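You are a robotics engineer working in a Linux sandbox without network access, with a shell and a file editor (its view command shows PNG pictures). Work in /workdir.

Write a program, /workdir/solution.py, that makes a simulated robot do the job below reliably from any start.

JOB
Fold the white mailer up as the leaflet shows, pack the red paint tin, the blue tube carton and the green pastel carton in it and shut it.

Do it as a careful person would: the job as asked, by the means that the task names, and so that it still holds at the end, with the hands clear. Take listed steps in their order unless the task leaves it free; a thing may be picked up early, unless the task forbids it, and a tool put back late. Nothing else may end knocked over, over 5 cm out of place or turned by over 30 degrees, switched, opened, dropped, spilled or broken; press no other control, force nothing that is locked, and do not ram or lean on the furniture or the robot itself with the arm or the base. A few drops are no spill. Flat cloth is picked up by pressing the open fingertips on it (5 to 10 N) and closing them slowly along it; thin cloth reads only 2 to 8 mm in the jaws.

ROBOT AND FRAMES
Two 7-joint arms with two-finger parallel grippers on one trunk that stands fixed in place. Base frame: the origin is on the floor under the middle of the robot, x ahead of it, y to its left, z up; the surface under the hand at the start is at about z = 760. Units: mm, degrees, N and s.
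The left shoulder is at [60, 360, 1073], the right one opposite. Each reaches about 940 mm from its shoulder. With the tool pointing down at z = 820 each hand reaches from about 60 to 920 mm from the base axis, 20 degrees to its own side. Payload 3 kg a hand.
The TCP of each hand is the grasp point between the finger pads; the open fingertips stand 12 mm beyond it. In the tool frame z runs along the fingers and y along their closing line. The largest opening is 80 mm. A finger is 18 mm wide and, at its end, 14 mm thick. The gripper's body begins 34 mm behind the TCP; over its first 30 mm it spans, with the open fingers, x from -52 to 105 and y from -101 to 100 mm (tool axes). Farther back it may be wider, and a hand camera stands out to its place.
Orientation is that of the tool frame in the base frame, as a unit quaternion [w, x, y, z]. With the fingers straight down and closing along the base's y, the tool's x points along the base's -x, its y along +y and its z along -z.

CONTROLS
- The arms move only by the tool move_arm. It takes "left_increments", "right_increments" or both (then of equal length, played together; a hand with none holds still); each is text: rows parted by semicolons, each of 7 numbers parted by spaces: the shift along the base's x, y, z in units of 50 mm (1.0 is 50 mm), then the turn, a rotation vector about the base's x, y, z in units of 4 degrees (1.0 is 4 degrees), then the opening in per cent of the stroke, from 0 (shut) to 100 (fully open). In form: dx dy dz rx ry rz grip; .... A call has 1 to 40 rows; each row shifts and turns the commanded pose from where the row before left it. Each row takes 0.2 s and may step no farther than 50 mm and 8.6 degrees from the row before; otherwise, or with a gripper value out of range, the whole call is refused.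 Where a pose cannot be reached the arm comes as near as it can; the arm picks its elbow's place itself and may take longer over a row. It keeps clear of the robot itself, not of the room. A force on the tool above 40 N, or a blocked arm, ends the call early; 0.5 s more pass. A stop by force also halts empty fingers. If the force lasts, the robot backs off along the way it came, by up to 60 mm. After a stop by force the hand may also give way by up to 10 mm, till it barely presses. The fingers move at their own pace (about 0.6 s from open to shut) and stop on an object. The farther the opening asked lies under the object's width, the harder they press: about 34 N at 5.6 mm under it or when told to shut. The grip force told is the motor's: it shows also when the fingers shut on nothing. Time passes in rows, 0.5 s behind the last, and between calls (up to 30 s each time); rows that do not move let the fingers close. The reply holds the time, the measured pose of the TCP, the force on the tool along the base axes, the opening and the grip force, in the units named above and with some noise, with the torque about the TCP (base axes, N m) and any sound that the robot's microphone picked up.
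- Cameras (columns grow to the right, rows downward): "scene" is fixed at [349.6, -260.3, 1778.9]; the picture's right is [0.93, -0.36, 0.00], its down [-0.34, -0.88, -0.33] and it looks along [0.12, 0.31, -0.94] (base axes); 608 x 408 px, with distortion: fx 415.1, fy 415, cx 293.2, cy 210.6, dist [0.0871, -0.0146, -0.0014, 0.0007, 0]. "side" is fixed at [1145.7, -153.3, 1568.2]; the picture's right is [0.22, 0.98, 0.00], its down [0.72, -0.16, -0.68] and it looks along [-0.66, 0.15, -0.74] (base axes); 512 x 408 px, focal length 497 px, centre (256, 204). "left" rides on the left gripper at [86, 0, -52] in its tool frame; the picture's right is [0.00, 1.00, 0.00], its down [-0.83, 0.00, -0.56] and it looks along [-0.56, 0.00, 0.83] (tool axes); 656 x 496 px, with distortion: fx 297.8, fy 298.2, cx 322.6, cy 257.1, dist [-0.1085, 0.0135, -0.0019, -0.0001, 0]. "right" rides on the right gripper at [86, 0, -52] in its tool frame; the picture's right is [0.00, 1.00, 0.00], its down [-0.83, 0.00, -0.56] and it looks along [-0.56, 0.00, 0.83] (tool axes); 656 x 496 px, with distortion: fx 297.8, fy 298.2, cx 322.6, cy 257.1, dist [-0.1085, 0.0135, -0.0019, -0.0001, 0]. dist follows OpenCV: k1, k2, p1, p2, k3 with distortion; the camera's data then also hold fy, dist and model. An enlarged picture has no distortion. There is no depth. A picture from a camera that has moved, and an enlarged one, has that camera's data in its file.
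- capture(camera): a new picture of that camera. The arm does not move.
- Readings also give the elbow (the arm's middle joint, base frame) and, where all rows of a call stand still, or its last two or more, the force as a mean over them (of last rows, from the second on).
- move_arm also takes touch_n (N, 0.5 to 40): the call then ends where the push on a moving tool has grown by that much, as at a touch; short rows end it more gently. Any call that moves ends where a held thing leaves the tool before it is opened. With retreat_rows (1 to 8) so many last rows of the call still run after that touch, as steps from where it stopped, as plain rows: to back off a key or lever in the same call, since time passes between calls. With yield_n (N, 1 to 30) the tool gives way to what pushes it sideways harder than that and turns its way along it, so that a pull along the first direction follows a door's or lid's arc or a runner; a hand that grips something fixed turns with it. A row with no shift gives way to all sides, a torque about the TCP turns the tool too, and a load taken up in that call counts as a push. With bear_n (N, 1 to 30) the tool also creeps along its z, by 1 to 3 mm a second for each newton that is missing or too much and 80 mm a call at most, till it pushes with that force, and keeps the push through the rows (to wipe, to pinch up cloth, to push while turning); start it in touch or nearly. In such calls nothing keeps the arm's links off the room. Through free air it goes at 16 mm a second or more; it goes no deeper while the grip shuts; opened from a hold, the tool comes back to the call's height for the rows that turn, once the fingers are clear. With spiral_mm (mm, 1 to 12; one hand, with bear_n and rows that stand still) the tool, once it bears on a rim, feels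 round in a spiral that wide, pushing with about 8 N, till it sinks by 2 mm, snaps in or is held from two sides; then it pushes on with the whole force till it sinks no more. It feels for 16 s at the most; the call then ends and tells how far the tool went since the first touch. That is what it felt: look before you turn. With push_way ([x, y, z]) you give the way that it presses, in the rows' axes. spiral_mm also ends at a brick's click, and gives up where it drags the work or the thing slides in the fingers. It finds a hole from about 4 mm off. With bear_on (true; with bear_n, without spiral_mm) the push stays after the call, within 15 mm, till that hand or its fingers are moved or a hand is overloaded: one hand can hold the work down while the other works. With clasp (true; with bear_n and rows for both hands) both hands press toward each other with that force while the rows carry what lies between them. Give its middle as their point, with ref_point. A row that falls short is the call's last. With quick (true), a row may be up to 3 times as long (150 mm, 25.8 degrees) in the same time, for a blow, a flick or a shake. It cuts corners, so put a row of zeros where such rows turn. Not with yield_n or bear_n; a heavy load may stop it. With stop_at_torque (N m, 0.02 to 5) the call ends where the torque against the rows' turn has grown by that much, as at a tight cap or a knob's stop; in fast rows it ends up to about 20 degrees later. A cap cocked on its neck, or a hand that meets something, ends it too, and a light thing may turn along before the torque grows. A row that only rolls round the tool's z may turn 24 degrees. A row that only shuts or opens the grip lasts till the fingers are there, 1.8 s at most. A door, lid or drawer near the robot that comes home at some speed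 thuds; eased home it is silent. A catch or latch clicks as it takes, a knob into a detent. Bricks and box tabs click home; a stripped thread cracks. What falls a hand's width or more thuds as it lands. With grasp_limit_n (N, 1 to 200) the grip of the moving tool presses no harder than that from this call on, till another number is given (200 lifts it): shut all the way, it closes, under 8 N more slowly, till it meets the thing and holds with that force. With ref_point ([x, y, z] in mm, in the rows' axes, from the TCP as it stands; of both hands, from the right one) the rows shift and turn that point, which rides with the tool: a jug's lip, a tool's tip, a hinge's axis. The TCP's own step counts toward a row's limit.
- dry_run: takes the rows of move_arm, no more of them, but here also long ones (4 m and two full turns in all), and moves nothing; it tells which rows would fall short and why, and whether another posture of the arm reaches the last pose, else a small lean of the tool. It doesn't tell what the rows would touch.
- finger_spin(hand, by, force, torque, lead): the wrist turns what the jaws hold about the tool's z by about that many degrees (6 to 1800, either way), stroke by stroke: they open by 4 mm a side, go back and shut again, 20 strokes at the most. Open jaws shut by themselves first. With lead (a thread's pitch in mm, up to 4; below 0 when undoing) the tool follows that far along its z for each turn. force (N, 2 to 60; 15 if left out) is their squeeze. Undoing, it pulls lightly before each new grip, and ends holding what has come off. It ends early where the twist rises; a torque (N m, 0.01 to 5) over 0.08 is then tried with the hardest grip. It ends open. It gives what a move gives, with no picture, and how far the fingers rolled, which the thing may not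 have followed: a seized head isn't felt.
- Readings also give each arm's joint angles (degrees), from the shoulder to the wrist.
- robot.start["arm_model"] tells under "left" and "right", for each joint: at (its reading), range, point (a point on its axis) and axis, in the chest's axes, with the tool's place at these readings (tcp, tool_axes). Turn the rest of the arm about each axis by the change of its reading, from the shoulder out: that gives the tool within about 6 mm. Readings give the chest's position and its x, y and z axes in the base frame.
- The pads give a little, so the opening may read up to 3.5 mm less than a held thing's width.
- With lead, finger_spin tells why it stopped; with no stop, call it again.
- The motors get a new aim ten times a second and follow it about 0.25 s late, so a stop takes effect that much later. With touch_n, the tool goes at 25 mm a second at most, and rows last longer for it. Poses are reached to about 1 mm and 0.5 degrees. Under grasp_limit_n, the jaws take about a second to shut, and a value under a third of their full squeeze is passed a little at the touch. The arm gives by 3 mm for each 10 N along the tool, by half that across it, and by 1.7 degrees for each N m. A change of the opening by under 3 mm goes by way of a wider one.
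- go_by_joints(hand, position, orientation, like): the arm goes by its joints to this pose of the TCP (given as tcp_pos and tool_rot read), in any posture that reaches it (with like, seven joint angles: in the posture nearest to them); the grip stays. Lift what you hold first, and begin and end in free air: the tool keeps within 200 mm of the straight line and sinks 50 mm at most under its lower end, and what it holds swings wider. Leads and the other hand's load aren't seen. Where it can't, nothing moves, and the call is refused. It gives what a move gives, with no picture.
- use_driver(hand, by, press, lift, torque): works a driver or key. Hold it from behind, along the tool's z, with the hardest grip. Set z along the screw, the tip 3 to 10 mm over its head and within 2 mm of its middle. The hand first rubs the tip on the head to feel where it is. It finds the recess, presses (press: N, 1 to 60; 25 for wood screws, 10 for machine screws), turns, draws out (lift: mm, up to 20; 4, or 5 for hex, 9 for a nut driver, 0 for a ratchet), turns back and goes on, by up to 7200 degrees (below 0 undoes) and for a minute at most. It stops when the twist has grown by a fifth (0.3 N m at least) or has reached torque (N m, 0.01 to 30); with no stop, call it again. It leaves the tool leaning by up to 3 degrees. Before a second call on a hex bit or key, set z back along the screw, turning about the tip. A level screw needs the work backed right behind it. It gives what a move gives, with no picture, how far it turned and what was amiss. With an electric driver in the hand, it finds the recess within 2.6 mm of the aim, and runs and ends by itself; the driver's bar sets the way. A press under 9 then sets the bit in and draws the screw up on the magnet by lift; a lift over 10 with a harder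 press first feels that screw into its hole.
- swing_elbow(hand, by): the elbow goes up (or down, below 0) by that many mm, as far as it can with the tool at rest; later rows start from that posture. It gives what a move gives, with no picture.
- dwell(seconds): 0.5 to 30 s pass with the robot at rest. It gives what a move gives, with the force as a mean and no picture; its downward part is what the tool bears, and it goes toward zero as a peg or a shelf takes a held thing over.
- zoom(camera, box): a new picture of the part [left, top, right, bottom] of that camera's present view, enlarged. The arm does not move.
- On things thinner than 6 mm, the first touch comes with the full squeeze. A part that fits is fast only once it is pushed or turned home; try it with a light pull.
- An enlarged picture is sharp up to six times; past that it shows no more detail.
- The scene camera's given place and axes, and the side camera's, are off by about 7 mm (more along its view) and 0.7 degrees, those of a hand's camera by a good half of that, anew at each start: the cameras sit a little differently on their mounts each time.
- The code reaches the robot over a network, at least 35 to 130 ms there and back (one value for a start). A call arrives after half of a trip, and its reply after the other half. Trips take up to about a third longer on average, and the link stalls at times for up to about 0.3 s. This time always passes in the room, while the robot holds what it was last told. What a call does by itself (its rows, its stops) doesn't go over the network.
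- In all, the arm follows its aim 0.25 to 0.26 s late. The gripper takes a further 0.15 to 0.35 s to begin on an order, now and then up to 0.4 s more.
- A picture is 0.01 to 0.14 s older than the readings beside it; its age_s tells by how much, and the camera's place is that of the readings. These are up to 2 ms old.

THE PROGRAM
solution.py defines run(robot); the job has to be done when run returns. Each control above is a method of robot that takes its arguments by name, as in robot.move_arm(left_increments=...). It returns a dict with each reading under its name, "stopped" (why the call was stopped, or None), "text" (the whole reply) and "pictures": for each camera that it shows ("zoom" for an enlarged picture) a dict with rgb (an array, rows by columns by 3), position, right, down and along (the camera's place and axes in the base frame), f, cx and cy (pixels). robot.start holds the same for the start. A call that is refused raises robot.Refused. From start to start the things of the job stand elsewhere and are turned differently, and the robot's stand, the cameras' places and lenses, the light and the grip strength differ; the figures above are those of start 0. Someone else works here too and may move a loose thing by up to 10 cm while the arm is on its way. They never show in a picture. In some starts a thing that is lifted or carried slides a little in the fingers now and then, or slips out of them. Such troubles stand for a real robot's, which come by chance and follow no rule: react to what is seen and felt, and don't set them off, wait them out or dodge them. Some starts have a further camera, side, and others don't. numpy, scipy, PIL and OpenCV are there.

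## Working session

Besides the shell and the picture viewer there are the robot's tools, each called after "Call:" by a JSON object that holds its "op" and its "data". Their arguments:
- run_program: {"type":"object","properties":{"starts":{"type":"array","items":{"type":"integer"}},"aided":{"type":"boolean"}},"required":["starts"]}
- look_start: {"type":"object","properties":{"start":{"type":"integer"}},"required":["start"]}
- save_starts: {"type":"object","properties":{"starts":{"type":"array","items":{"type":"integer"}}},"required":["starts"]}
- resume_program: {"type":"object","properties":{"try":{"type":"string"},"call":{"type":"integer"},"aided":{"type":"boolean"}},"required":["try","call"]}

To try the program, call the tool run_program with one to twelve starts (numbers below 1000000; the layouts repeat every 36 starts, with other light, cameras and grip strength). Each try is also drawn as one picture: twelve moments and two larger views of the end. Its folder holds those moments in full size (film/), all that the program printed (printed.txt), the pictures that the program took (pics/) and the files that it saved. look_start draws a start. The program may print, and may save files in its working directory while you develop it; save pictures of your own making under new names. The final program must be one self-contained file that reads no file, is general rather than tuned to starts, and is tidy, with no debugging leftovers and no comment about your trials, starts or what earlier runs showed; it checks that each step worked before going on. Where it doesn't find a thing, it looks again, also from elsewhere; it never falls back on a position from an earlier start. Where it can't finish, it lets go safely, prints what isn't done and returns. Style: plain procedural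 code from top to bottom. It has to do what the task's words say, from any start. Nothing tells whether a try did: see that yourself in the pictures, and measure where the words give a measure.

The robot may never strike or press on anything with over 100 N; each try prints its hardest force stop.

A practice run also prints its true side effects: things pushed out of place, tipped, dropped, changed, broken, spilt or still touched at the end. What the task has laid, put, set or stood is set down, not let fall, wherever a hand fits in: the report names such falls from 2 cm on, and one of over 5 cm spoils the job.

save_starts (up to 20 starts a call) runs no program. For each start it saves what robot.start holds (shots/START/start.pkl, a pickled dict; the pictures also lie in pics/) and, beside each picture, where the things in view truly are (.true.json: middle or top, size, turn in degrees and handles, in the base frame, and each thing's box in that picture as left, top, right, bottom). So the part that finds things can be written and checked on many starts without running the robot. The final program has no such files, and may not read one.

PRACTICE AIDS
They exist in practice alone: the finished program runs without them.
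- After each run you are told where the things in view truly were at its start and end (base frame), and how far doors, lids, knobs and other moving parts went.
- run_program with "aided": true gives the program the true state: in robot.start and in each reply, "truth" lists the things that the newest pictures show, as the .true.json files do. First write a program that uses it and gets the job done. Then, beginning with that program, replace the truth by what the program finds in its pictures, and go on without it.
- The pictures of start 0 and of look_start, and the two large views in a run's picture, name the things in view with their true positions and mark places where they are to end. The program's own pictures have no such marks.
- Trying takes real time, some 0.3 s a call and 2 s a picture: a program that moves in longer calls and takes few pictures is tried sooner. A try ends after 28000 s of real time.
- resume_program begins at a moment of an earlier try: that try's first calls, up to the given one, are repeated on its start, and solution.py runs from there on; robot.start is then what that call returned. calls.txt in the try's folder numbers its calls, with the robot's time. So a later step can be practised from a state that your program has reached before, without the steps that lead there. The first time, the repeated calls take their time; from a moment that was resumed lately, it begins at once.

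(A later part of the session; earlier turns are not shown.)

Call:
{"op": "run_program", "data": {"starts": [3,39,75], "aided": true}}

```text
start 3: the program ran to its end; ended at 56 s after 28 calls; force stops 0; side effects: none; picture: runs/020_start3/film.png
truly, at the start (base frame, mm): white mailer middle [639.0, 137.0, 763.0], turned 167.0 degrees; red paint tin middle [583.0, 538.0, 769.0], turned 55.0 degrees; white mailer inside top [638.0, 133.0, 764.0], turned 167.0 degrees; blue tube carton middle [557.0, -331.0, 768.0], turned 46.0 degrees; green pastel carton middle [642.0, -192.0, 768.0], turned 151.0 degrees; white mailer tuck flap middle [583.0, -100.0, 762.0], turned to -0.0 degrees (shut 90.0, open 0.0); white mailer left lid wing middle [697.0, -47.0, 763.0], turned to 0.0 degrees (shut 90.0, open 0.0); white mailer lid middle [601.0, -24.0, 763.0], turned to -0.0 degrees (shut 90.0, open 0.0); white mailer right front ear middle [552.0, 242.0, 762.0], turned to -0.0 degrees (shut 90.0, open 0.0); white mailer right inner wall middle [461.0, 179.0, 762.0], turned to 0.1 degrees (shut 90.0, open 0.0); white mailer right lid wing middle [505.0, -2.0, 762.0], turned to 0.1 degrees (shut 90.0, open 0.0); white mailer left back ear middle [726.0, 32.0, 764.0], turned to 0.0 degrees (shut 90.0, open 0.0); white mailer right wall top middle [492.0, 172.0, 762.0], turned to 0.1 degrees (shut 90.0, open 0.0); white mailer back wall middle [620.0, 56.0, 763.0], turned to -0.0 degrees (shut 90.0, open 0.0); white mailer right outer wall middle [524.0, 164.0, 762.0], turned to 0.2 degrees (shut 90.0, open 0.0); watercolour set lid middle [835.0, -275.0, 779.0], turned to -0.0 degrees (shut 0.0, open 184.0)
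truly, at the end (base frame, mm): white mailer middle [516.0, 137.0, 762.0], turned -95.0 degrees; red paint tin middle [583.0, 538.0, 769.0], turned 55.0 degrees; white mailer inside top [520.0, 137.0, 763.0], turned -95.0 degrees; blue tube carton middle [557.0, -331.0, 768.0], turned 46.0 degrees; green pastel carton middle [642.0, -192.0, 768.0], turned 151.0 degrees; white mailer right lid wing middle [673.0, 25.0, 763.0], turned to -0.0 degrees (shut 90.0, open 0.0); white mailer left inner wall middle [532.0, 320.0, 762.0], turned to 0.3 degrees (shut 90.0, open 0.0); white mailer left wall top middle [529.0, 287.0, 762.0], turned to 0.0 degrees (shut 90.0, open 0.0); white mailer left front ear middle [444.0, 252.0, 762.0], turned to -0.3 degrees (shut 90.0, open 0.0); white mailer left outer wall middle [526.0, 255.0, 762.0], turned to -0.4 degrees (shut 90.0, open 0.0); white mailer lid middle [681.0, 123.0, 763.0], turned to 1.3 degrees (shut 90.0, open 0.0); white mailer right back ear middle [589.0, 22.0, 762.0], turned to 0.7 degrees (shut 90.0, open 0.0); white mailer tuck flap middle [759.0, 116.0, 765.0], turned to 0.2 degrees (shut 90.0, open 0.0); white mailer back wall middle [600.0, 130.0, 762.0], turned to -0.0 degrees (shut 90.0, open 0.0); white mailer left back ear middle [607.0, 238.0, 762.0], turned to 1.3 degrees (shut 90.0, open 0.0); white mailer front wall middle [433.0, 144.0, 762.0], turned to 1.0 degrees (shut 90.0, open 0.0)
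truly, parts that move: white mailer tuck flap turns from 90 (shut) to 0 (open) degrees: -0 at the start, -1.2 to 1 on the way, 0.2 at the end; white mailer left lid wing turns from 90 (shut) to 0 (open) degrees: 0 at the start, 0 to 3.3 on the way, 1.3 at the end; white mailer lid turns from 90 (shut) to 0 (open) degrees: -0 at the start, -0.9 to 1.9 on the way, 1.3 at the end; white mailer right front ear turns from 90 (shut) to 0 (open) degrees: -0 at the start, -0 to 0.7 on the way, 0.7 at the end; white mailer right inner wall turns from 90 (shut) to 0 (open) degrees: 0.1 at the start, 0.1 to 0.1 on the way, 0.1 at the end; white mailer right lid wing turns from 90 (shut) to 0 (open) degrees: 0.1 at the start, -2.2 to 0.7 on the way, -0 at the end; white mailer left back ear turns from 90 (shut) to 0 (open) degrees: 0 at the start, 0 to 1.9 on the way, 1.3 at the end; white mailer right wall top turns from 90 (shut) to 0 (open) degrees: 0.1 at the start, 0.1 to 0.1 on the way, 0.1 at the end

start 39: the program ran to its end; ended at 58 s after 28 calls; force stops 1, the hardest at 40 N; side effects: none; picture: runs/020_start39/film.png
truly, at the start (base frame, mm): white mailer middle [639.0, 137.0, 763.0], turned 167.0 degrees; red paint tin middle [583.0, 538.0, 769.0], turned 55.0 degrees; white mailer inside top [638.0, 133.0, 764.0], turned 167.0 degrees; blue tube carton middle [557.0, -332.0, 768.0], turned 46.0 degrees; green pastel carton middle [642.0, -192.0, 768.0], turned 151.0 degrees; white mailer tuck flap middle [583.0, -100.0, 762.0], turned to -0.0 degrees (shut 90.0, open 0.0); white mailer right lid wing middle [505.0, -2.0, 762.0], turned to 0.1 degrees (shut 90.0, open 0.0); white mailer lid middle [601.0, -24.0, 763.0], turned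 to -0.0 degrees (shut 90.0, open 0.0); white mailer right front ear middle [552.0, 242.0, 762.0], turned to -0.0 degrees (shut 90.0, open 0.0); white mailer left lid wing middle [697.0, -47.0, 763.0], turned to 0.0 degrees (shut 90.0, open 0.0); white mailer right back ear middle [515.0, 82.0, 762.0], turned to 0.0 degrees (shut 90.0, open 0.0); white mailer back wall middle [620.0, 55.0, 763.0], turned to -0.0 degrees (shut 90.0, open 0.0); white mailer right inner wall middle [461.0, 179.0, 762.0], turned to 0.1 degrees (shut 90.0, open 0.0); white mailer right wall top middle [492.0, 172.0, 762.0], turned to 0.1 degrees (shut 90.0, open 0.0); white mailer right outer wall middle [524.0, 164.0, 762.0], turned to 0.2 degrees (shut 90.0, open 0.0); white mailer front wall middle [658.0, 218.0, 763.0], turned to 0.0 degrees (shut 90.0, open 0.0)
truly, at the end (base frame, mm): white mailer middle [481.0, 122.0, 762.0], turned -105.0 degrees; red paint tin middle [583.0, 538.0, 769.0], turned 55.0 degrees; white mailer inside top [485.0, 121.0, 764.0], turned -105.0 degrees; blue tube carton middle [557.0, -332.0, 768.0], turned 46.0 degrees; green pastel carton middle [642.0, -192.0, 768.0], turned 151.0 degrees; white mailer tuck flap middle [716.0, 57.0, 764.0], turned to 1.2 degrees (shut 90.0, open 0.0); white mailer left inner wall middle [530.0, 298.0, 762.0], turned to 1.2 degrees (shut 90.0, open 0.0); white mailer lid middle [641.0, 78.0, 763.0], turned to 0.1 degrees (shut 90.0, open 0.0); white mailer left wall top middle [521.0, 267.0, 762.0], turned to 0.8 degrees (shut 90.0, open 0.0); white mailer left front ear middle [431.0, 248.0, 763.0], turned to 0.0 degrees (shut 90.0, open 0.0); white mailer right lid wing middle [615.0, -17.0, 763.0], turned to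 0.9 degrees (shut 90.0, open 0.0); white mailer left outer wall middle [513.0, 235.0, 762.0], turned to -1.2 degrees (shut 90.0, open 0.0); white mailer back wall middle [562.0, 99.0, 763.0], turned to -0.2 degrees (shut 90.0, open 0.0); white mailer left lid wing middle [668.0, 173.0, 764.0], turned to 1.3 degrees (shut 90.0, open 0.0); white mailer right back ear middle [532.0, -5.0, 762.0], turned to 0.9 degrees (shut 90.0, open 0.0); white mailer left back ear middle [589.0, 205.0, 764.0], turned to 1.2 degrees (shut 90.0, open 0.0)
truly, parts that move: white mailer tuck flap turns from 90 (shut) to 0 (open) degrees: -0 at the start, -0.9 to 3.1 on the way, 1.2 at the end; white mailer right lid wing turns from 90 (shut) to 0 (open) degrees: 0.1 at the start, -0.3 to 0.9 on the way, 0.9 at the end; white mailer lid turns from 90 (shut) to 0 (open) degrees: -0 at the start, -1.8 to 1.5 on the way, 0.1 at the end; white mailer right front ear turns from 90 (shut) to 0 (open) degrees: -0 at the start, -0 to 0.8 on the way, 0.8 at the end; white mailer left lid wing turns from 90 (shut) to 0 (open) degrees: 0 at the start, 0 to 8.5 on the way, 1.3 at the end; white mailer right back ear turns from 90 (shut) to 0 (open) degrees: 0 at the start, 0 to 0.9 on the way, 0.9 at the end; white mailer back wall turns from 90 (shut) to 0 (open) degrees: -0 at the start, -2.5 to 0.1 on the way, -0.2 at the end; white mailer right inner wall turns from 90 (shut) to 0 (open) degrees: 0.1 at the start, 0.1 to 0.1 on the way, 0.1 at the end

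start 75: the program ran to its end; ended at 48 s after 28 calls; force stops 0; side effects: none; picture: runs/020_start75/film.png
truly, at the start (base frame, mm): white mailer middle [639.0, 137.0, 763.0], turned 167.0 degrees; red paint tin middle [583.0, 538.0, 769.0], turned 55.0 degrees; white mailer inside top [638.0, 133.0, 764.0], turned 167.0 degrees; blue tube carton middle [557.0, -331.0, 768.0], turned 46.0 degrees; green pastel carton middle [642.0, -192.0, 768.0], turned 151.0 degrees; white mailer right front ear middle [552.0, 242.0, 762.0], turned to -0.0 degrees (shut 90.0, open 0.0); white mailer tuck flap middle [583.0, -100.0, 762.0], turned to -0.0 degrees (shut 90.0, open 0.0); white mailer right wall top middle [492.0, 172.0, 762.0], turned to 0.1 degrees (shut 90.0, open 0.0); white mailer right inner wall middle [461.0, 179.0, 762.0], turned to 0.1 degrees (shut 90.0, open 0.0); white mailer right outer wall middle [524.0, 164.0, 762.0], turned to 0.2 degrees (shut 90.0, open 0.0); white mailer lid middle [601.0, -24.0, 763.0], turned to -0.0 degrees (shut 90.0, open 0.0); white mailer left lid wing middle [697.0, -47.0, 763.0], turned to 0.0 degrees (shut 90.0, open 0.0); white mailer front wall middle [658.0, 218.0, 763.0], turned to 0.0 degrees (shut 90.0, open 0.0); white mailer right lid wing middle [505.0, -2.0, 762.0], turned to 0.1 degrees (shut 90.0, open 0.0); white mailer right back ear middle [515.0, 82.0, 762.0], turned to 0.0 degrees (shut 90.0, open 0.0); white mailer back wall middle [620.0, 56.0, 763.0], turned to -0.0 degrees (shut 90.0, open 0.0)
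truly, at the end (base frame, mm): white mailer middle [528.0, 149.0, 762.0], turned -101.0 degrees; red paint tin middle [583.0, 538.0, 769.0], turned 55.0 degrees; white mailer inside top [531.0, 148.0, 763.0], turned -101.0 degrees; blue tube carton middle [557.0, -331.0, 768.0], turned 46.0 degrees; green pastel carton middle [642.0, -192.0, 768.0], turned 151.0 degrees; white mailer right lid wing middle [672.0, 21.0, 763.0], turned to -0.0 degrees (shut 90.0, open 0.0); white mailer left front ear middle [467.0, 271.0, 762.0], turned to -0.1 degrees (shut 90.0, open 0.0); white mailer left wall top middle [556.0, 297.0, 762.0], turned to 1.1 degrees (shut 90.0, open 0.0); white mailer left inner wall middle [562.0, 329.0, 762.0], turned to 0.1 degrees (shut 90.0, open 0.0); white mailer left outer wall middle [550.0, 265.0, 762.0], turned to -1.0 degrees (shut 90.0, open 0.0); white mailer lid middle [690.0, 118.0, 763.0], turned to 1.3 degrees (shut 90.0, open 0.0); white mailer right back ear middle [588.0, 27.0, 762.0], turned to 0.8 degrees (shut 90.0, open 0.0); white mailer tuck flap middle [767.0, 103.0, 765.0], turned to 0.1 degrees (shut 90.0, open 0.0); white mailer back wall middle [610.0, 133.0, 762.0], turned to 0.0 degrees (shut 90.0, open 0.0); white mailer front wall middle [446.0, 164.0, 762.0], turned to 0.4 degrees (shut 90.0, open 0.0); white mailer left back ear middle [628.0, 240.0, 763.0], turned to 0.5 degrees (shut 90.0, open 0.0)
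truly, parts that move: white mailer right front ear turns from 90 (shut) to 0 (open) degrees: -0 at the start, -0 to 0.9 on the way, 0.9 at the end; white mailer tuck flap turns from 90 (shut) to 0 (open) degrees: -0 at the start, -0 to 0.6 on the way, 0.1 at the end; white mailer right wall top turns from 90 (shut) to 0 (open) degrees: 0.1 at the start, 0.1 to 0.2 on the way, 0.2 at the end; white mailer right inner wall turns from 90 (shut) to 0 (open) degrees: 0.1 at the start, 0.1 to 0.1 on the way, 0.1 at the end; white mailer right outer wall turns from 90 (shut) to 0 (open) degrees: 0.2 at the start, -0.2 to 0.7 on the way, 0.5 at the end; white mailer lid turns from 90 (shut) to 0 (open) degrees: -0 at the start, -0.6 to 1.3 on the way, 1.3 at the end; white mailer left lid wing turns from 90 (shut) to 0 (open) degrees: 0 at the start, 0 to 2.4 on the way, 1.3 at the end; white mailer front wall turns from 90 (shut) to 0 (open) degrees: 0 at the start, 0 to 1 on the way, 0.4 at the end
```

```bash
cd /workdir && ./lg 3 330
```

```text
== /workdir/runs/020_start3
blank [639. 137. 760.] 167.0
 7/11(5 -2)(0.53 0.40) 14/22(11 -5)(0.78 0.67) 17/32(6 -10)(0.76 0.48) 22/42(-4 -13)(0.99 0.74) 25/52(-11 -19)(0.74 0.52)
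blank [583. 165. 760.] -168.0
 7/8(-2 1)(0.45 0.39) 15/16(-2 -1)(0.54 0.86) 23/24(-1 -1)(0.57 0.60) 31/32(-1 -2)(0.47 0.62) 37/39(1 -3)(0.35 0.38)
blank [564. 163. 760.] -131.0
 7/9(4 -0)(0.34 0.46) 15/17(6 -1)(0.32 0.50) 23/25(8 0)(0.55 0.24) 29/33(10 1)(0.38 0.35) 36/41(12 2)(0.39 0.54)
== /workdir/runs/020_start39
blank [639. 137. 760.] 167.0
 8/11(6 -2)(0.47 0.50) 16/22(3 -4)(0.78 0.82) 20/32(-5 -10)(0.82 0.72) 24/42(-11 -15)(0.90 0.62) 27/52(-18 -21)(0.74 0.70)
blank [573. 162. 760.] -165.0
 2/8(-6 -2)(0.74 0.81) 5/15(-16 -6)(0.90 0.75) 8/23(-27 -12)(0.86 0.75) 12/31(-37 -16)(1.04 0.56) 14/38(-45 -22)(0.76 0.72)
blank [532. 156. 760.] -151.0
 7/13(-9 -1)(0.74 0.79) 15/26(-21 -4)(0.82 0.65) 24/37(-29 -9)(0.69 0.65) 34/49(-29 -16)(0.45 0.50) 45/61(-24 -23)(0.51 0.55)
== /workdir/runs/020_start75
blank [639. 137. 760.] 167.0
 4/11(9 -7)(0.59 0.48) 10/22(20 -8)(0.43 0.85) 17/33(22 -8)(0.73 0.58) 24/42(24 -8)(0.70 0.49) 30/52(24 -9)(0.69 0.87)
blank [612. 173. 760.] -163.0
 8/8(0 -0)(0.30 0.80) 14/15(1 -3)(0.43 0.87) 21/22(2 -3)(0.56 0.98) 27/29(4 -3)(0.57 0.61) 33/36(8 -3)(0.74 0.31)
blank [570. 162. 760.] -130.0
 6/9(6 -0)(0.21 0.30) 13/18(12 3)(0.64 0.44) 18/25(17 5)(0.45 0.23) 23/32(21 8)(0.54 0.90) 29/40(23 10)(0.64 0.91)
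```

```bash
cd /workdir; ls; cat core.py
```

```text
chk.py
core.py
dev.py
e1.py
e2.py
e3.py
e4.py
e5.py
geo.py
hg.py
lg
lib.py
mk.sh
mont.py
pics
rect.py
rep
rr.py
runs
shots
solution.py
st0.py
st1.py
start0
t1.py
tbl.py
tbl_.py
tl.py
v
v1.py
vw.py
import numpy as np, cv2
from scipy.spatial.transform import Rotation as Rot
from types import SimpleNamespace
G = SimpleNamespace()
HAND = {1: 'right', -1: 'left'}
H0 = np.array([[0., -1, 0], [-1, 0, 0], [0, 0, -1]])
def V(*a): return np.array(a, float)
def rx(a): return Rot.from_euler('x', a, degrees=True).as_matrix()
def ry(a): return Rot.from_euler('y', a, degrees=True).as_matrix()
def rz(a): return Rot.from_euler('z', a, degrees=True).as_matrix()
def sin(a): return np.sin(np.radians(a))
def cos(a): return np.cos(np.radians(a))
def q2R(q): return Rot.from_quat([q[1], q[2], q[3], q[0]]).as_matrix()
def meas(s): return V(*G.r[HAND[s] + '_tcp_pos']), q2R(G.r[HAND[s] + '_tool_rot'])
def width(s): return G.r[HAND[s] + '_gripper_width']
def force(s): return V(*G.r[HAND[s] + '_wrist_force'])
def sync(s):
    p, R = meas(s); F = force(s)
    G.cmd[s] = (p - .15 * F - .15 * R[:, 2] * (R[:, 2] @ F), R, G.cmd[s][2])
def init(robot):
    G.robot = robot; G.r = robot.start; G.n = 0
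    G.cmd = {s: (*meas(s), min(80, max(0, width(s)))) for s in HAND}
def pose(s, p, spin=0, tx=0, ty=0, at=(0, 0, 0), grip=None):
    """at: offset from the middle of the fingertips (toward +x, +y, up for the unturned hand)"""
    M = np.diag([s, 1., 1]); T = rx(tx) @ ry(ty)
    tcp = V(*p) + T @ (V(0, 0, 12) - V(*at))
    return G.c + G.R @ M @ tcp, G.R @ M @ T @ rz(spin) @ H0 @ np.diag([1., s, 1]), grip
def where(s):
    p, R = meas(s)
    return G.R.T @ (p + 12 * R[:, 2] - G.c) * (s, 1, 1)
def way(s, d): return list(G.R @ V(s * d[0], d[1], d[2]))
def shift(s, d, grip=None): return G.cmd[s][0] + way(s, d), G.cmd[s][1], grip
STAY = (None, None, None)
def expand(cur, wps, step, turn):
    out = []
    for w in wps:
        t = [cur[i] if w[i] is None else w[i] for i in range(3)]
        rv = Rot.from_matrix(t[1] @ cur[1].T).as_rotvec()
        n = max(1, int(np.ceil(max(np.linalg.norm(t[0] - cur[0]) / step, np.degrees(np.linalg.norm(rv)) / turn) - 1e-6)))
        out += [(cur[0] + (t[0] - cur[0]) * k / n, Rot.from_rotvec(rv * k / n).as_matrix() @ cur[1], t[2]) for k in range(1, n + 1)]
        cur = t
    return out
def rows(cur, ps):
    out = []
    for p in ps:
        rv = np.degrees(Rot.from_matrix(p[1] @ cur[1].T).as_rotvec())
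        out.append(' '.join('%.5f' % x for x in [*(p[0] - cur[0]) / 50, *rv / 4, p[2] / .8])); cur = p
    return ';'.join(out)
def both(paths, step=40, turn=8, **kw):
    P = {s: expand(G.cmd[s], w, step, turn) for s, w in paths.items()}
    n = max(len(p) for p in P.values())
    for p in P.values(): p += [p[-1]] * (n - len(p))
    for i in range(0, n, 40):
        G.r = G.robot.move_arm(**{HAND[s] + '_increments': rows(G.cmd[s], P[s][i:i + 40]) for s in P}, **kw); G.n += 1
        for s in P:
            G.cmd[s] = P[s][i:i + 40][-1]
            if G.r['stopped'] or 'bear_n' in kw or np.linalg.norm(force(s)) < 2 < np.linalg.norm(meas(s)[0] - G.cmd[s][0]): sync(s)
        if G.r['stopped']: break
    trace(P, kw)
    return G.r['stopped']
def move(s, *wps, **kw): return both({s: wps}, **kw)
```

```bash
cd /workdir; cat dev.py; echo ------; cat st0.py; echo ------; cat st1.py; echo -----; cat e5.py; cat mk.sh; cat chk.py; cat rr.py; cat t1.py; cat lg
```

```text
# ---- dev helpers
def REP(): return type(G.robot).__module__=='rep'
np.set_printoptions(precision=1, suppress=True, linewidth=160)
def truth(r=None): return {t['name'].replace('white mailer ',''):t for t in (r or G.r).get('truth',[])}
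def mframe():
    m=truth()['white mailer']; G.c=V(m['centre'][0],m['centre'][1],760); G.R=rz(m['yaw']); G.yaw=m['yaw']
def log(*a):
    if REP(): print(*a)
    else:
        with open('log.txt','a') as f: print(*a,file=f)
def fm(v,d=0): return '('+' '.join('%.*f'%(d,x) for x in v)+')'
def ang(): return {(''.join(w[0] for w in k.split()) if ' ' in k else k):t['now'] for k,t in sorted(truth().items()) if 'now' in t and 'water' not in k}
G.last={}; G.tag=''; G.quiet=False
def trace(P=(),kw={}):
    if G.quiet: return
    m=truth().get('white mailer'); A=ang()
    s=' '.join('%s=%.0f'%(k,a) for k,a in A.items() if abs(a-G.last.get(k,0))>1.9)
    G.last.update({k:a for k,a in A.items() if abs(a-G.last.get(k,0))>1.9})
    f=' '.join('%s%s F%s'%(HAND[h][0],fm(where(h),1),fm(G.R.T@V(*G.r[HAND[h]+'_wrist_force'])*(h,1,1),1))+(' w%.1f'%width(h) if abs(width(h)-G.cmd[h][2])>1 else '') for h in P)
    e=[l[:60] for l in G.r['text'].split('\n') if 'sound' in l.lower() or 'hear' in l.lower() or 'short' in l.lower()]
    if G.r['stopped']: e.append('STOP '+G.r['stopped'][:30])
    if REP():
        e+=['%s:%.0f'%kv for kv in G.robot.touch.items() if kv[1]>.3 and (kv[0][0] in [HAND[h][0] for h in P] and not ('pad' in kv[0] and kv[1]<12) or ':' in kv[0].split('>')[1])]; G.robot.touch={}
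    b='%s%.0f/%.0f'%(fm((G.R.T@(V(*m['centre'])-G.c))-V(0,0,1.5)),(m['yaw']-G.yaw+180)%360-180,m['tilt']) if m else ''
    log('#%d t%.0f %s %s | %s | %s'%(G.n,G.r['t'],G.tag,b.replace('-0','0'),s,f),*e); G.tag=''
def tag(t): G.tag=t
def cap(c):
    G.n+=1
    if not REP(): return G.robot.capture(camera=c)['pictures'][c]
def state(): log('STATE',' '.join('%s=%.0f'%kv for kv in ang().items()))
------
DOWN = np.diag([-1., 1, -1])
PAIRS = [((-180, 0), (180, 0)), ((-180, -25), (100, 175)), ((-110, -82), (100, 175)), ((-55, -85), (40, 245)), ((-30, -85), (-30, 245)),
         ((180, -25), (-100, 175)), ((110, -82), (-100, 175)), ((55, -85), (-40, 245))]
def wrap(a): return (a + 180) % 360 - 180
def slide(goal, turn):
    """Both hands press on the flat blank and carry its middle to goal, turning it."""
    mid = V(0, 55, 0); start = G.c + G.R @ mid
    half = rz(turn / 2) @ G.R
    pair = max(PAIRS, key=lambda p: abs((half @ V(*(V(*p[0]) - p[1]), 0))[1]) / np.linalg.norm(V(*p[0]) - p[1]))
    pair = sorted((V(*p, 0) - mid for p in pair), key=lambda p: (half @ p)[1])
    spot = dict(zip((1, -1), pair))
    def at(s, k, z): return start + (goal - start) * k + rz(turn * k) @ G.R @ spot[s] + V(0, 0, 12 + z), DOWN, 0
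    G.quiet=True; both({s: [at(s, 0, 110)] for s in HAND})
    both({s: [at(s, 0, 9)] for s in HAND})
    push = dict(bear_n=G.F, push_way=[0, 0, -1])
    both({s: [STAY] * 7 for s in HAND}, **push)
    G.quiet=False; z = {s: G.cmd[s][0][2] - 772 for s in HAND}
    n = 2 + int((np.linalg.norm(goal - start) + 3.3 * abs(turn)) / G.v)
    G.quiet=True; o=''
    for ks in np.array_split(np.arange(1,n+1),5):
        st=both({s: [at(s, k / n, G.cmd[s][0][2]-772) for k in ks] for s in HAND}, **push); m=truth()['white mailer']; k=ks[-1]/n
        o+=' %.0f/%.0f%s%s'%(wrap(m['yaw']-G.yaw),turn*k,fm(V(*m['centre'])[:2]+(rz(m['yaw'])@mid-start-(goal-start)*k)[:2]),fm([np.linalg.norm(force(s)[:2])/force(s)[2] for s in HAND],2))
        if st: o+=' STOP'; break
    log(o)
    G.quiet=True; both({s: [(G.cmd[s][0] + V(0, 0, 110), None, None)] for s in HAND})
------
def press(s, f=20, n=7):
    move(s, *[STAY] * n, bear_n=f, push_way=[0, 0, -1], bear_on=True)

def meet_edge(s, d, f):
    move(s, shift(s, (0, 0, -16)), step=4, touch_n=2)
    move(s, shift(s, (0, 0, .4)))
    move(s, *[STAY] * 6, bear_n=f, push_way=way(s, d))

def arc_up(s, d, length, a0, a1, give=0):
    a = np.linspace(a0, a1, 2 + int((a1 - a0) / 4))[1:]
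    r = length - give * np.minimum(1, (a - a0) / 18)
    return [shift(s, V(*d) * u + V(0, 0, z)) for u, z in zip(length * cos(a0) - r * cos(a), r * sin(a) - length * sin(a0))]

def front_wall():
    tag('F')
    both({1: [pose(1, (78, 25, 150), 90, grip=80), pose(1, (78, 25, 60), 180), pose(1, (78, 25, 8), 180)],
          -1: [pose(-1, (50, -127, 60), grip=0), pose(-1, (50, -127, 8))]})
    press(1, 22)
    d = V(0, 1, 0); push = dict(bear_n=9, push_way=way(-1, d))
    meet_edge(-1, d, 9)
    low = shift(-1, (0, -3, 1))
    move(-1, *arc_up(-1, d, 58.5, 0, 30), step=3, **push)
    move(-1, shift(-1, (0, -9, -14)), low, step=8)
    move(-1, *[STAY] * 5, **push)
    move(-1, *arc_up(-1, d, 58.5, 8, 48), step=3, **push)
    move(-1, *[pose(-1, (50, y, z), tx=b) for y, z, b in ((-92, 39, 8), (-78, 42, 15), (-62, 40, 18), (-45, 33, 18), (-33, 27, 18), (-28, 20, 18))], step=7)
    move(-1, pose(-1, (50, -40, 32), tx=18), pose(-1, (50, -100, 32), tx=18), pose(-1, (50, -110, 90), tx=10), step=20)

def hold_side(s):
    move(s, pose(s, (170, -17, 110), 90, ty=25, at=(9, 0, 0), grip=40), pose(s, (145, -17, 8), 90, ty=25, at=(9, 0, 0)))
    press(s, 20)

def back_wall():
    tag('B')
    move(1, shift(1, (0, 0, 90)), pose(1, (100, 150, 120), 90, grip=0), pose(1, (0, 286, 80)))
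    mframe()
    hold_side(-1)
    move(1, pose(1, (-20, 285, 8)))
    meet_edge(1, (0, -1, 0), 4)
    up = arc_up(1, (0, -1, 0), 216.5, 0, 88, 2.5)
    move(1, *up, step=12)
    move(1, *up[-2:len(up) // 2:-1], pose(1, (-20, 245, 170), tx=-10), pose(1, (-20, 240, 142), tx=-10), step=25)
    arc = [pose(1, (-20, 54 + r * cos(a), 1.5 + r * sin(a)), at=(0, -9, 0), tx=b) for a, r, b in ((44, 206, -10), (50, 204, -10), (60, 203, -10), (70, 202, -5), (80, 200, 0), (90, 200, 0), (100, 198, 0), (110, 195, 0), (120, 190, 0), (130, 185, 0), (140, 180, 0), (146, 180, 0))]
    move(1, *arc, step=15)
    move(1, *arc[-2:3:-1], pose(1, (-20, 150, 215)), pose(1, (-20, 160, 260)), step=25)

def back_ear(s):
    tag('be')
    def at(a, spin, lean, z, r=39, off=1.5):
        p = V(85, 56, z) + r * V(cos(a), -sin(a), 0) + off * V(sin(a), cos(a), 0)
        return pose(s, p, spin, tx=lean * cos(spin), ty=lean * sin(spin), at=rz(spin) @ V(40, 9, 0), grip=80)
    first = at(0, 90, 25, 24, off=16)
    over = lambda d: (first[0] + way(s, d), first[1], 80)
    move(s, over((90, 0, 200)), over((60, 0, 30)), over((20, 0, 0)), first)
    arc = [at(*k) for k in ((0, 90, 25, 24), (20, 75, 25, 24), (40, 55, 25, 24), (60, 35, 20, 24), (80, 10, 12, 24), (100, 0, 10, 24), (120, 0, 12, 24), (140, 0, 16, 26), (158, 0, 20, 28))]
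    move(s, *arc, step=7, turn=6)
    move(s, *arc[-2:4:-1], step=12)
    move(s, shift(s, (22, -8, 0)), shift(s, (22, -30, 70)), step=25)

def front_ear(s):
    tag('fe')
    def at(a, r=38, off=1.5):
        p = V(85, -56, 20) + r * V(cos(a), sin(a), 0) + off * V(sin(a), -cos(a), 0)
        return pose(s, p, ty=12, at=(-14.5, 9 if a <= 90 else -9, 0), grip=0)
    first = at(0, 32, 16)
    move(s, (first[0] + V(0, 0, 80), *first[1:]), first)
    arc = [at(0, 32), at(20, 36), at(40), at(60, 42), at(85, 44), at(100, 28), at(120, 34), at(140), at(158)]
    move(s, *arc, step=7)
    move(s, *arc[-2:4:-1], step=12)
    move(s, shift(s, (22, 0, 0)), shift(s, (22, -10, 80)), step=25)
-----
EDGE={1:315,3:415,12:372,13:465,27:424,0:365}
def drag(edge,ymid):
    for k in range(3):
        mframe(); turn=wrap(-90-G.yaw); n=int(np.ceil(abs(turn)/62)); log('blank',G.c,G.yaw)
        if abs(turn)<5 and abs(G.c[0]-edge-89)<12: return True
        slide(V(edge+(144 if n<=1 else 190),ymid,760),turn/max(n,1))
def run(robot):
    init(robot); k=which(robot); G.F,G.v={3:(6,4),39:(12,4),75:(3,6)}[k]; drag(EDGE[k%36],130); cap('scene')
#!/bin/bash
cat core.py dev.py tbl_.py st?.py "$@" > solution.py
# run solution.py on the replica, to catch crashes:  chk.py start_no x y yaw
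import sys,runpy; sys.path.insert(0,'rep'); import rep
a=[float(x) for x in sys.argv[1:]]
g=runpy.run_path('solution.py'); g['run'].__globals__['which']=lambda r:int(a[0])
g['run'](rep.Robot(c=a[1:3],yaw=a[3],edge=415,mat=1,items=((560,480,0),(560,-430,0),(560,-520,0))))
"""run stages on the replica:  from rr import * ; start(snapshot or None) ; ... ; save(name) ; film(...)"""
import sys,pickle,os; sys.path.insert(0,'/workdir/rep')
import rep
for _f in ['core.py','dev.py']+sorted(f for f in os.listdir('/workdir') if f.startswith('st') and f.endswith('.py')): exec(compile(open('/workdir/'+_f).read(),_f,'exec'))
def start(name=None,**kw):
    R=rep.Robot(**kw)
    if name: sn,cmd,c,Rm,yaw=pickle.load(open('/workdir/rep/%s.pkl'%name,'rb')); R.restore(sn)
    init(R); mframe(); G.last=ang()
    if name: G.cmd,G.c,G.R,G.yaw=cmd,c,Rm,yaw
    R.ncall=0; return R
def save(name): pickle.dump((G.robot.snap(),G.cmd,G.c,G.R,G.yaw),open('/workdir/rep/%s.pkl'%name,'wb'))
def film(calls,n,views,centre=(0,0,70),cols=4,**kw):
    fr=[f for f in G.robot.film if f[0] in calls]; fr=[fr[int(round(i))] for i in np.linspace(0,len(fr)-1,n)]
    G.robot.sheet(fr,views,G.c+G.R@V(*centre),cols=cols,**kw)
from rr import *
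start('F'); back_wall(); save('B'); state()
move(1,pose(1,(230,120,260)))
n=G.n; back_ear(1); front_ear(1); state(); save('E1')
film(range(n+2,n+4),8,[(20,50)],(70,20,60),scale=1.1)
#!/bin/bash
# lg [n]  : log of the n newest runs
for d in $(ls -d /workdir/runs/* | sort | tail -${1:-1}); do echo "== $d"; cat $(find $d -name log.txt) | cut -c1-${2:-220}; grep -A99 Traceback $d/printed.txt | tail -4; done
```

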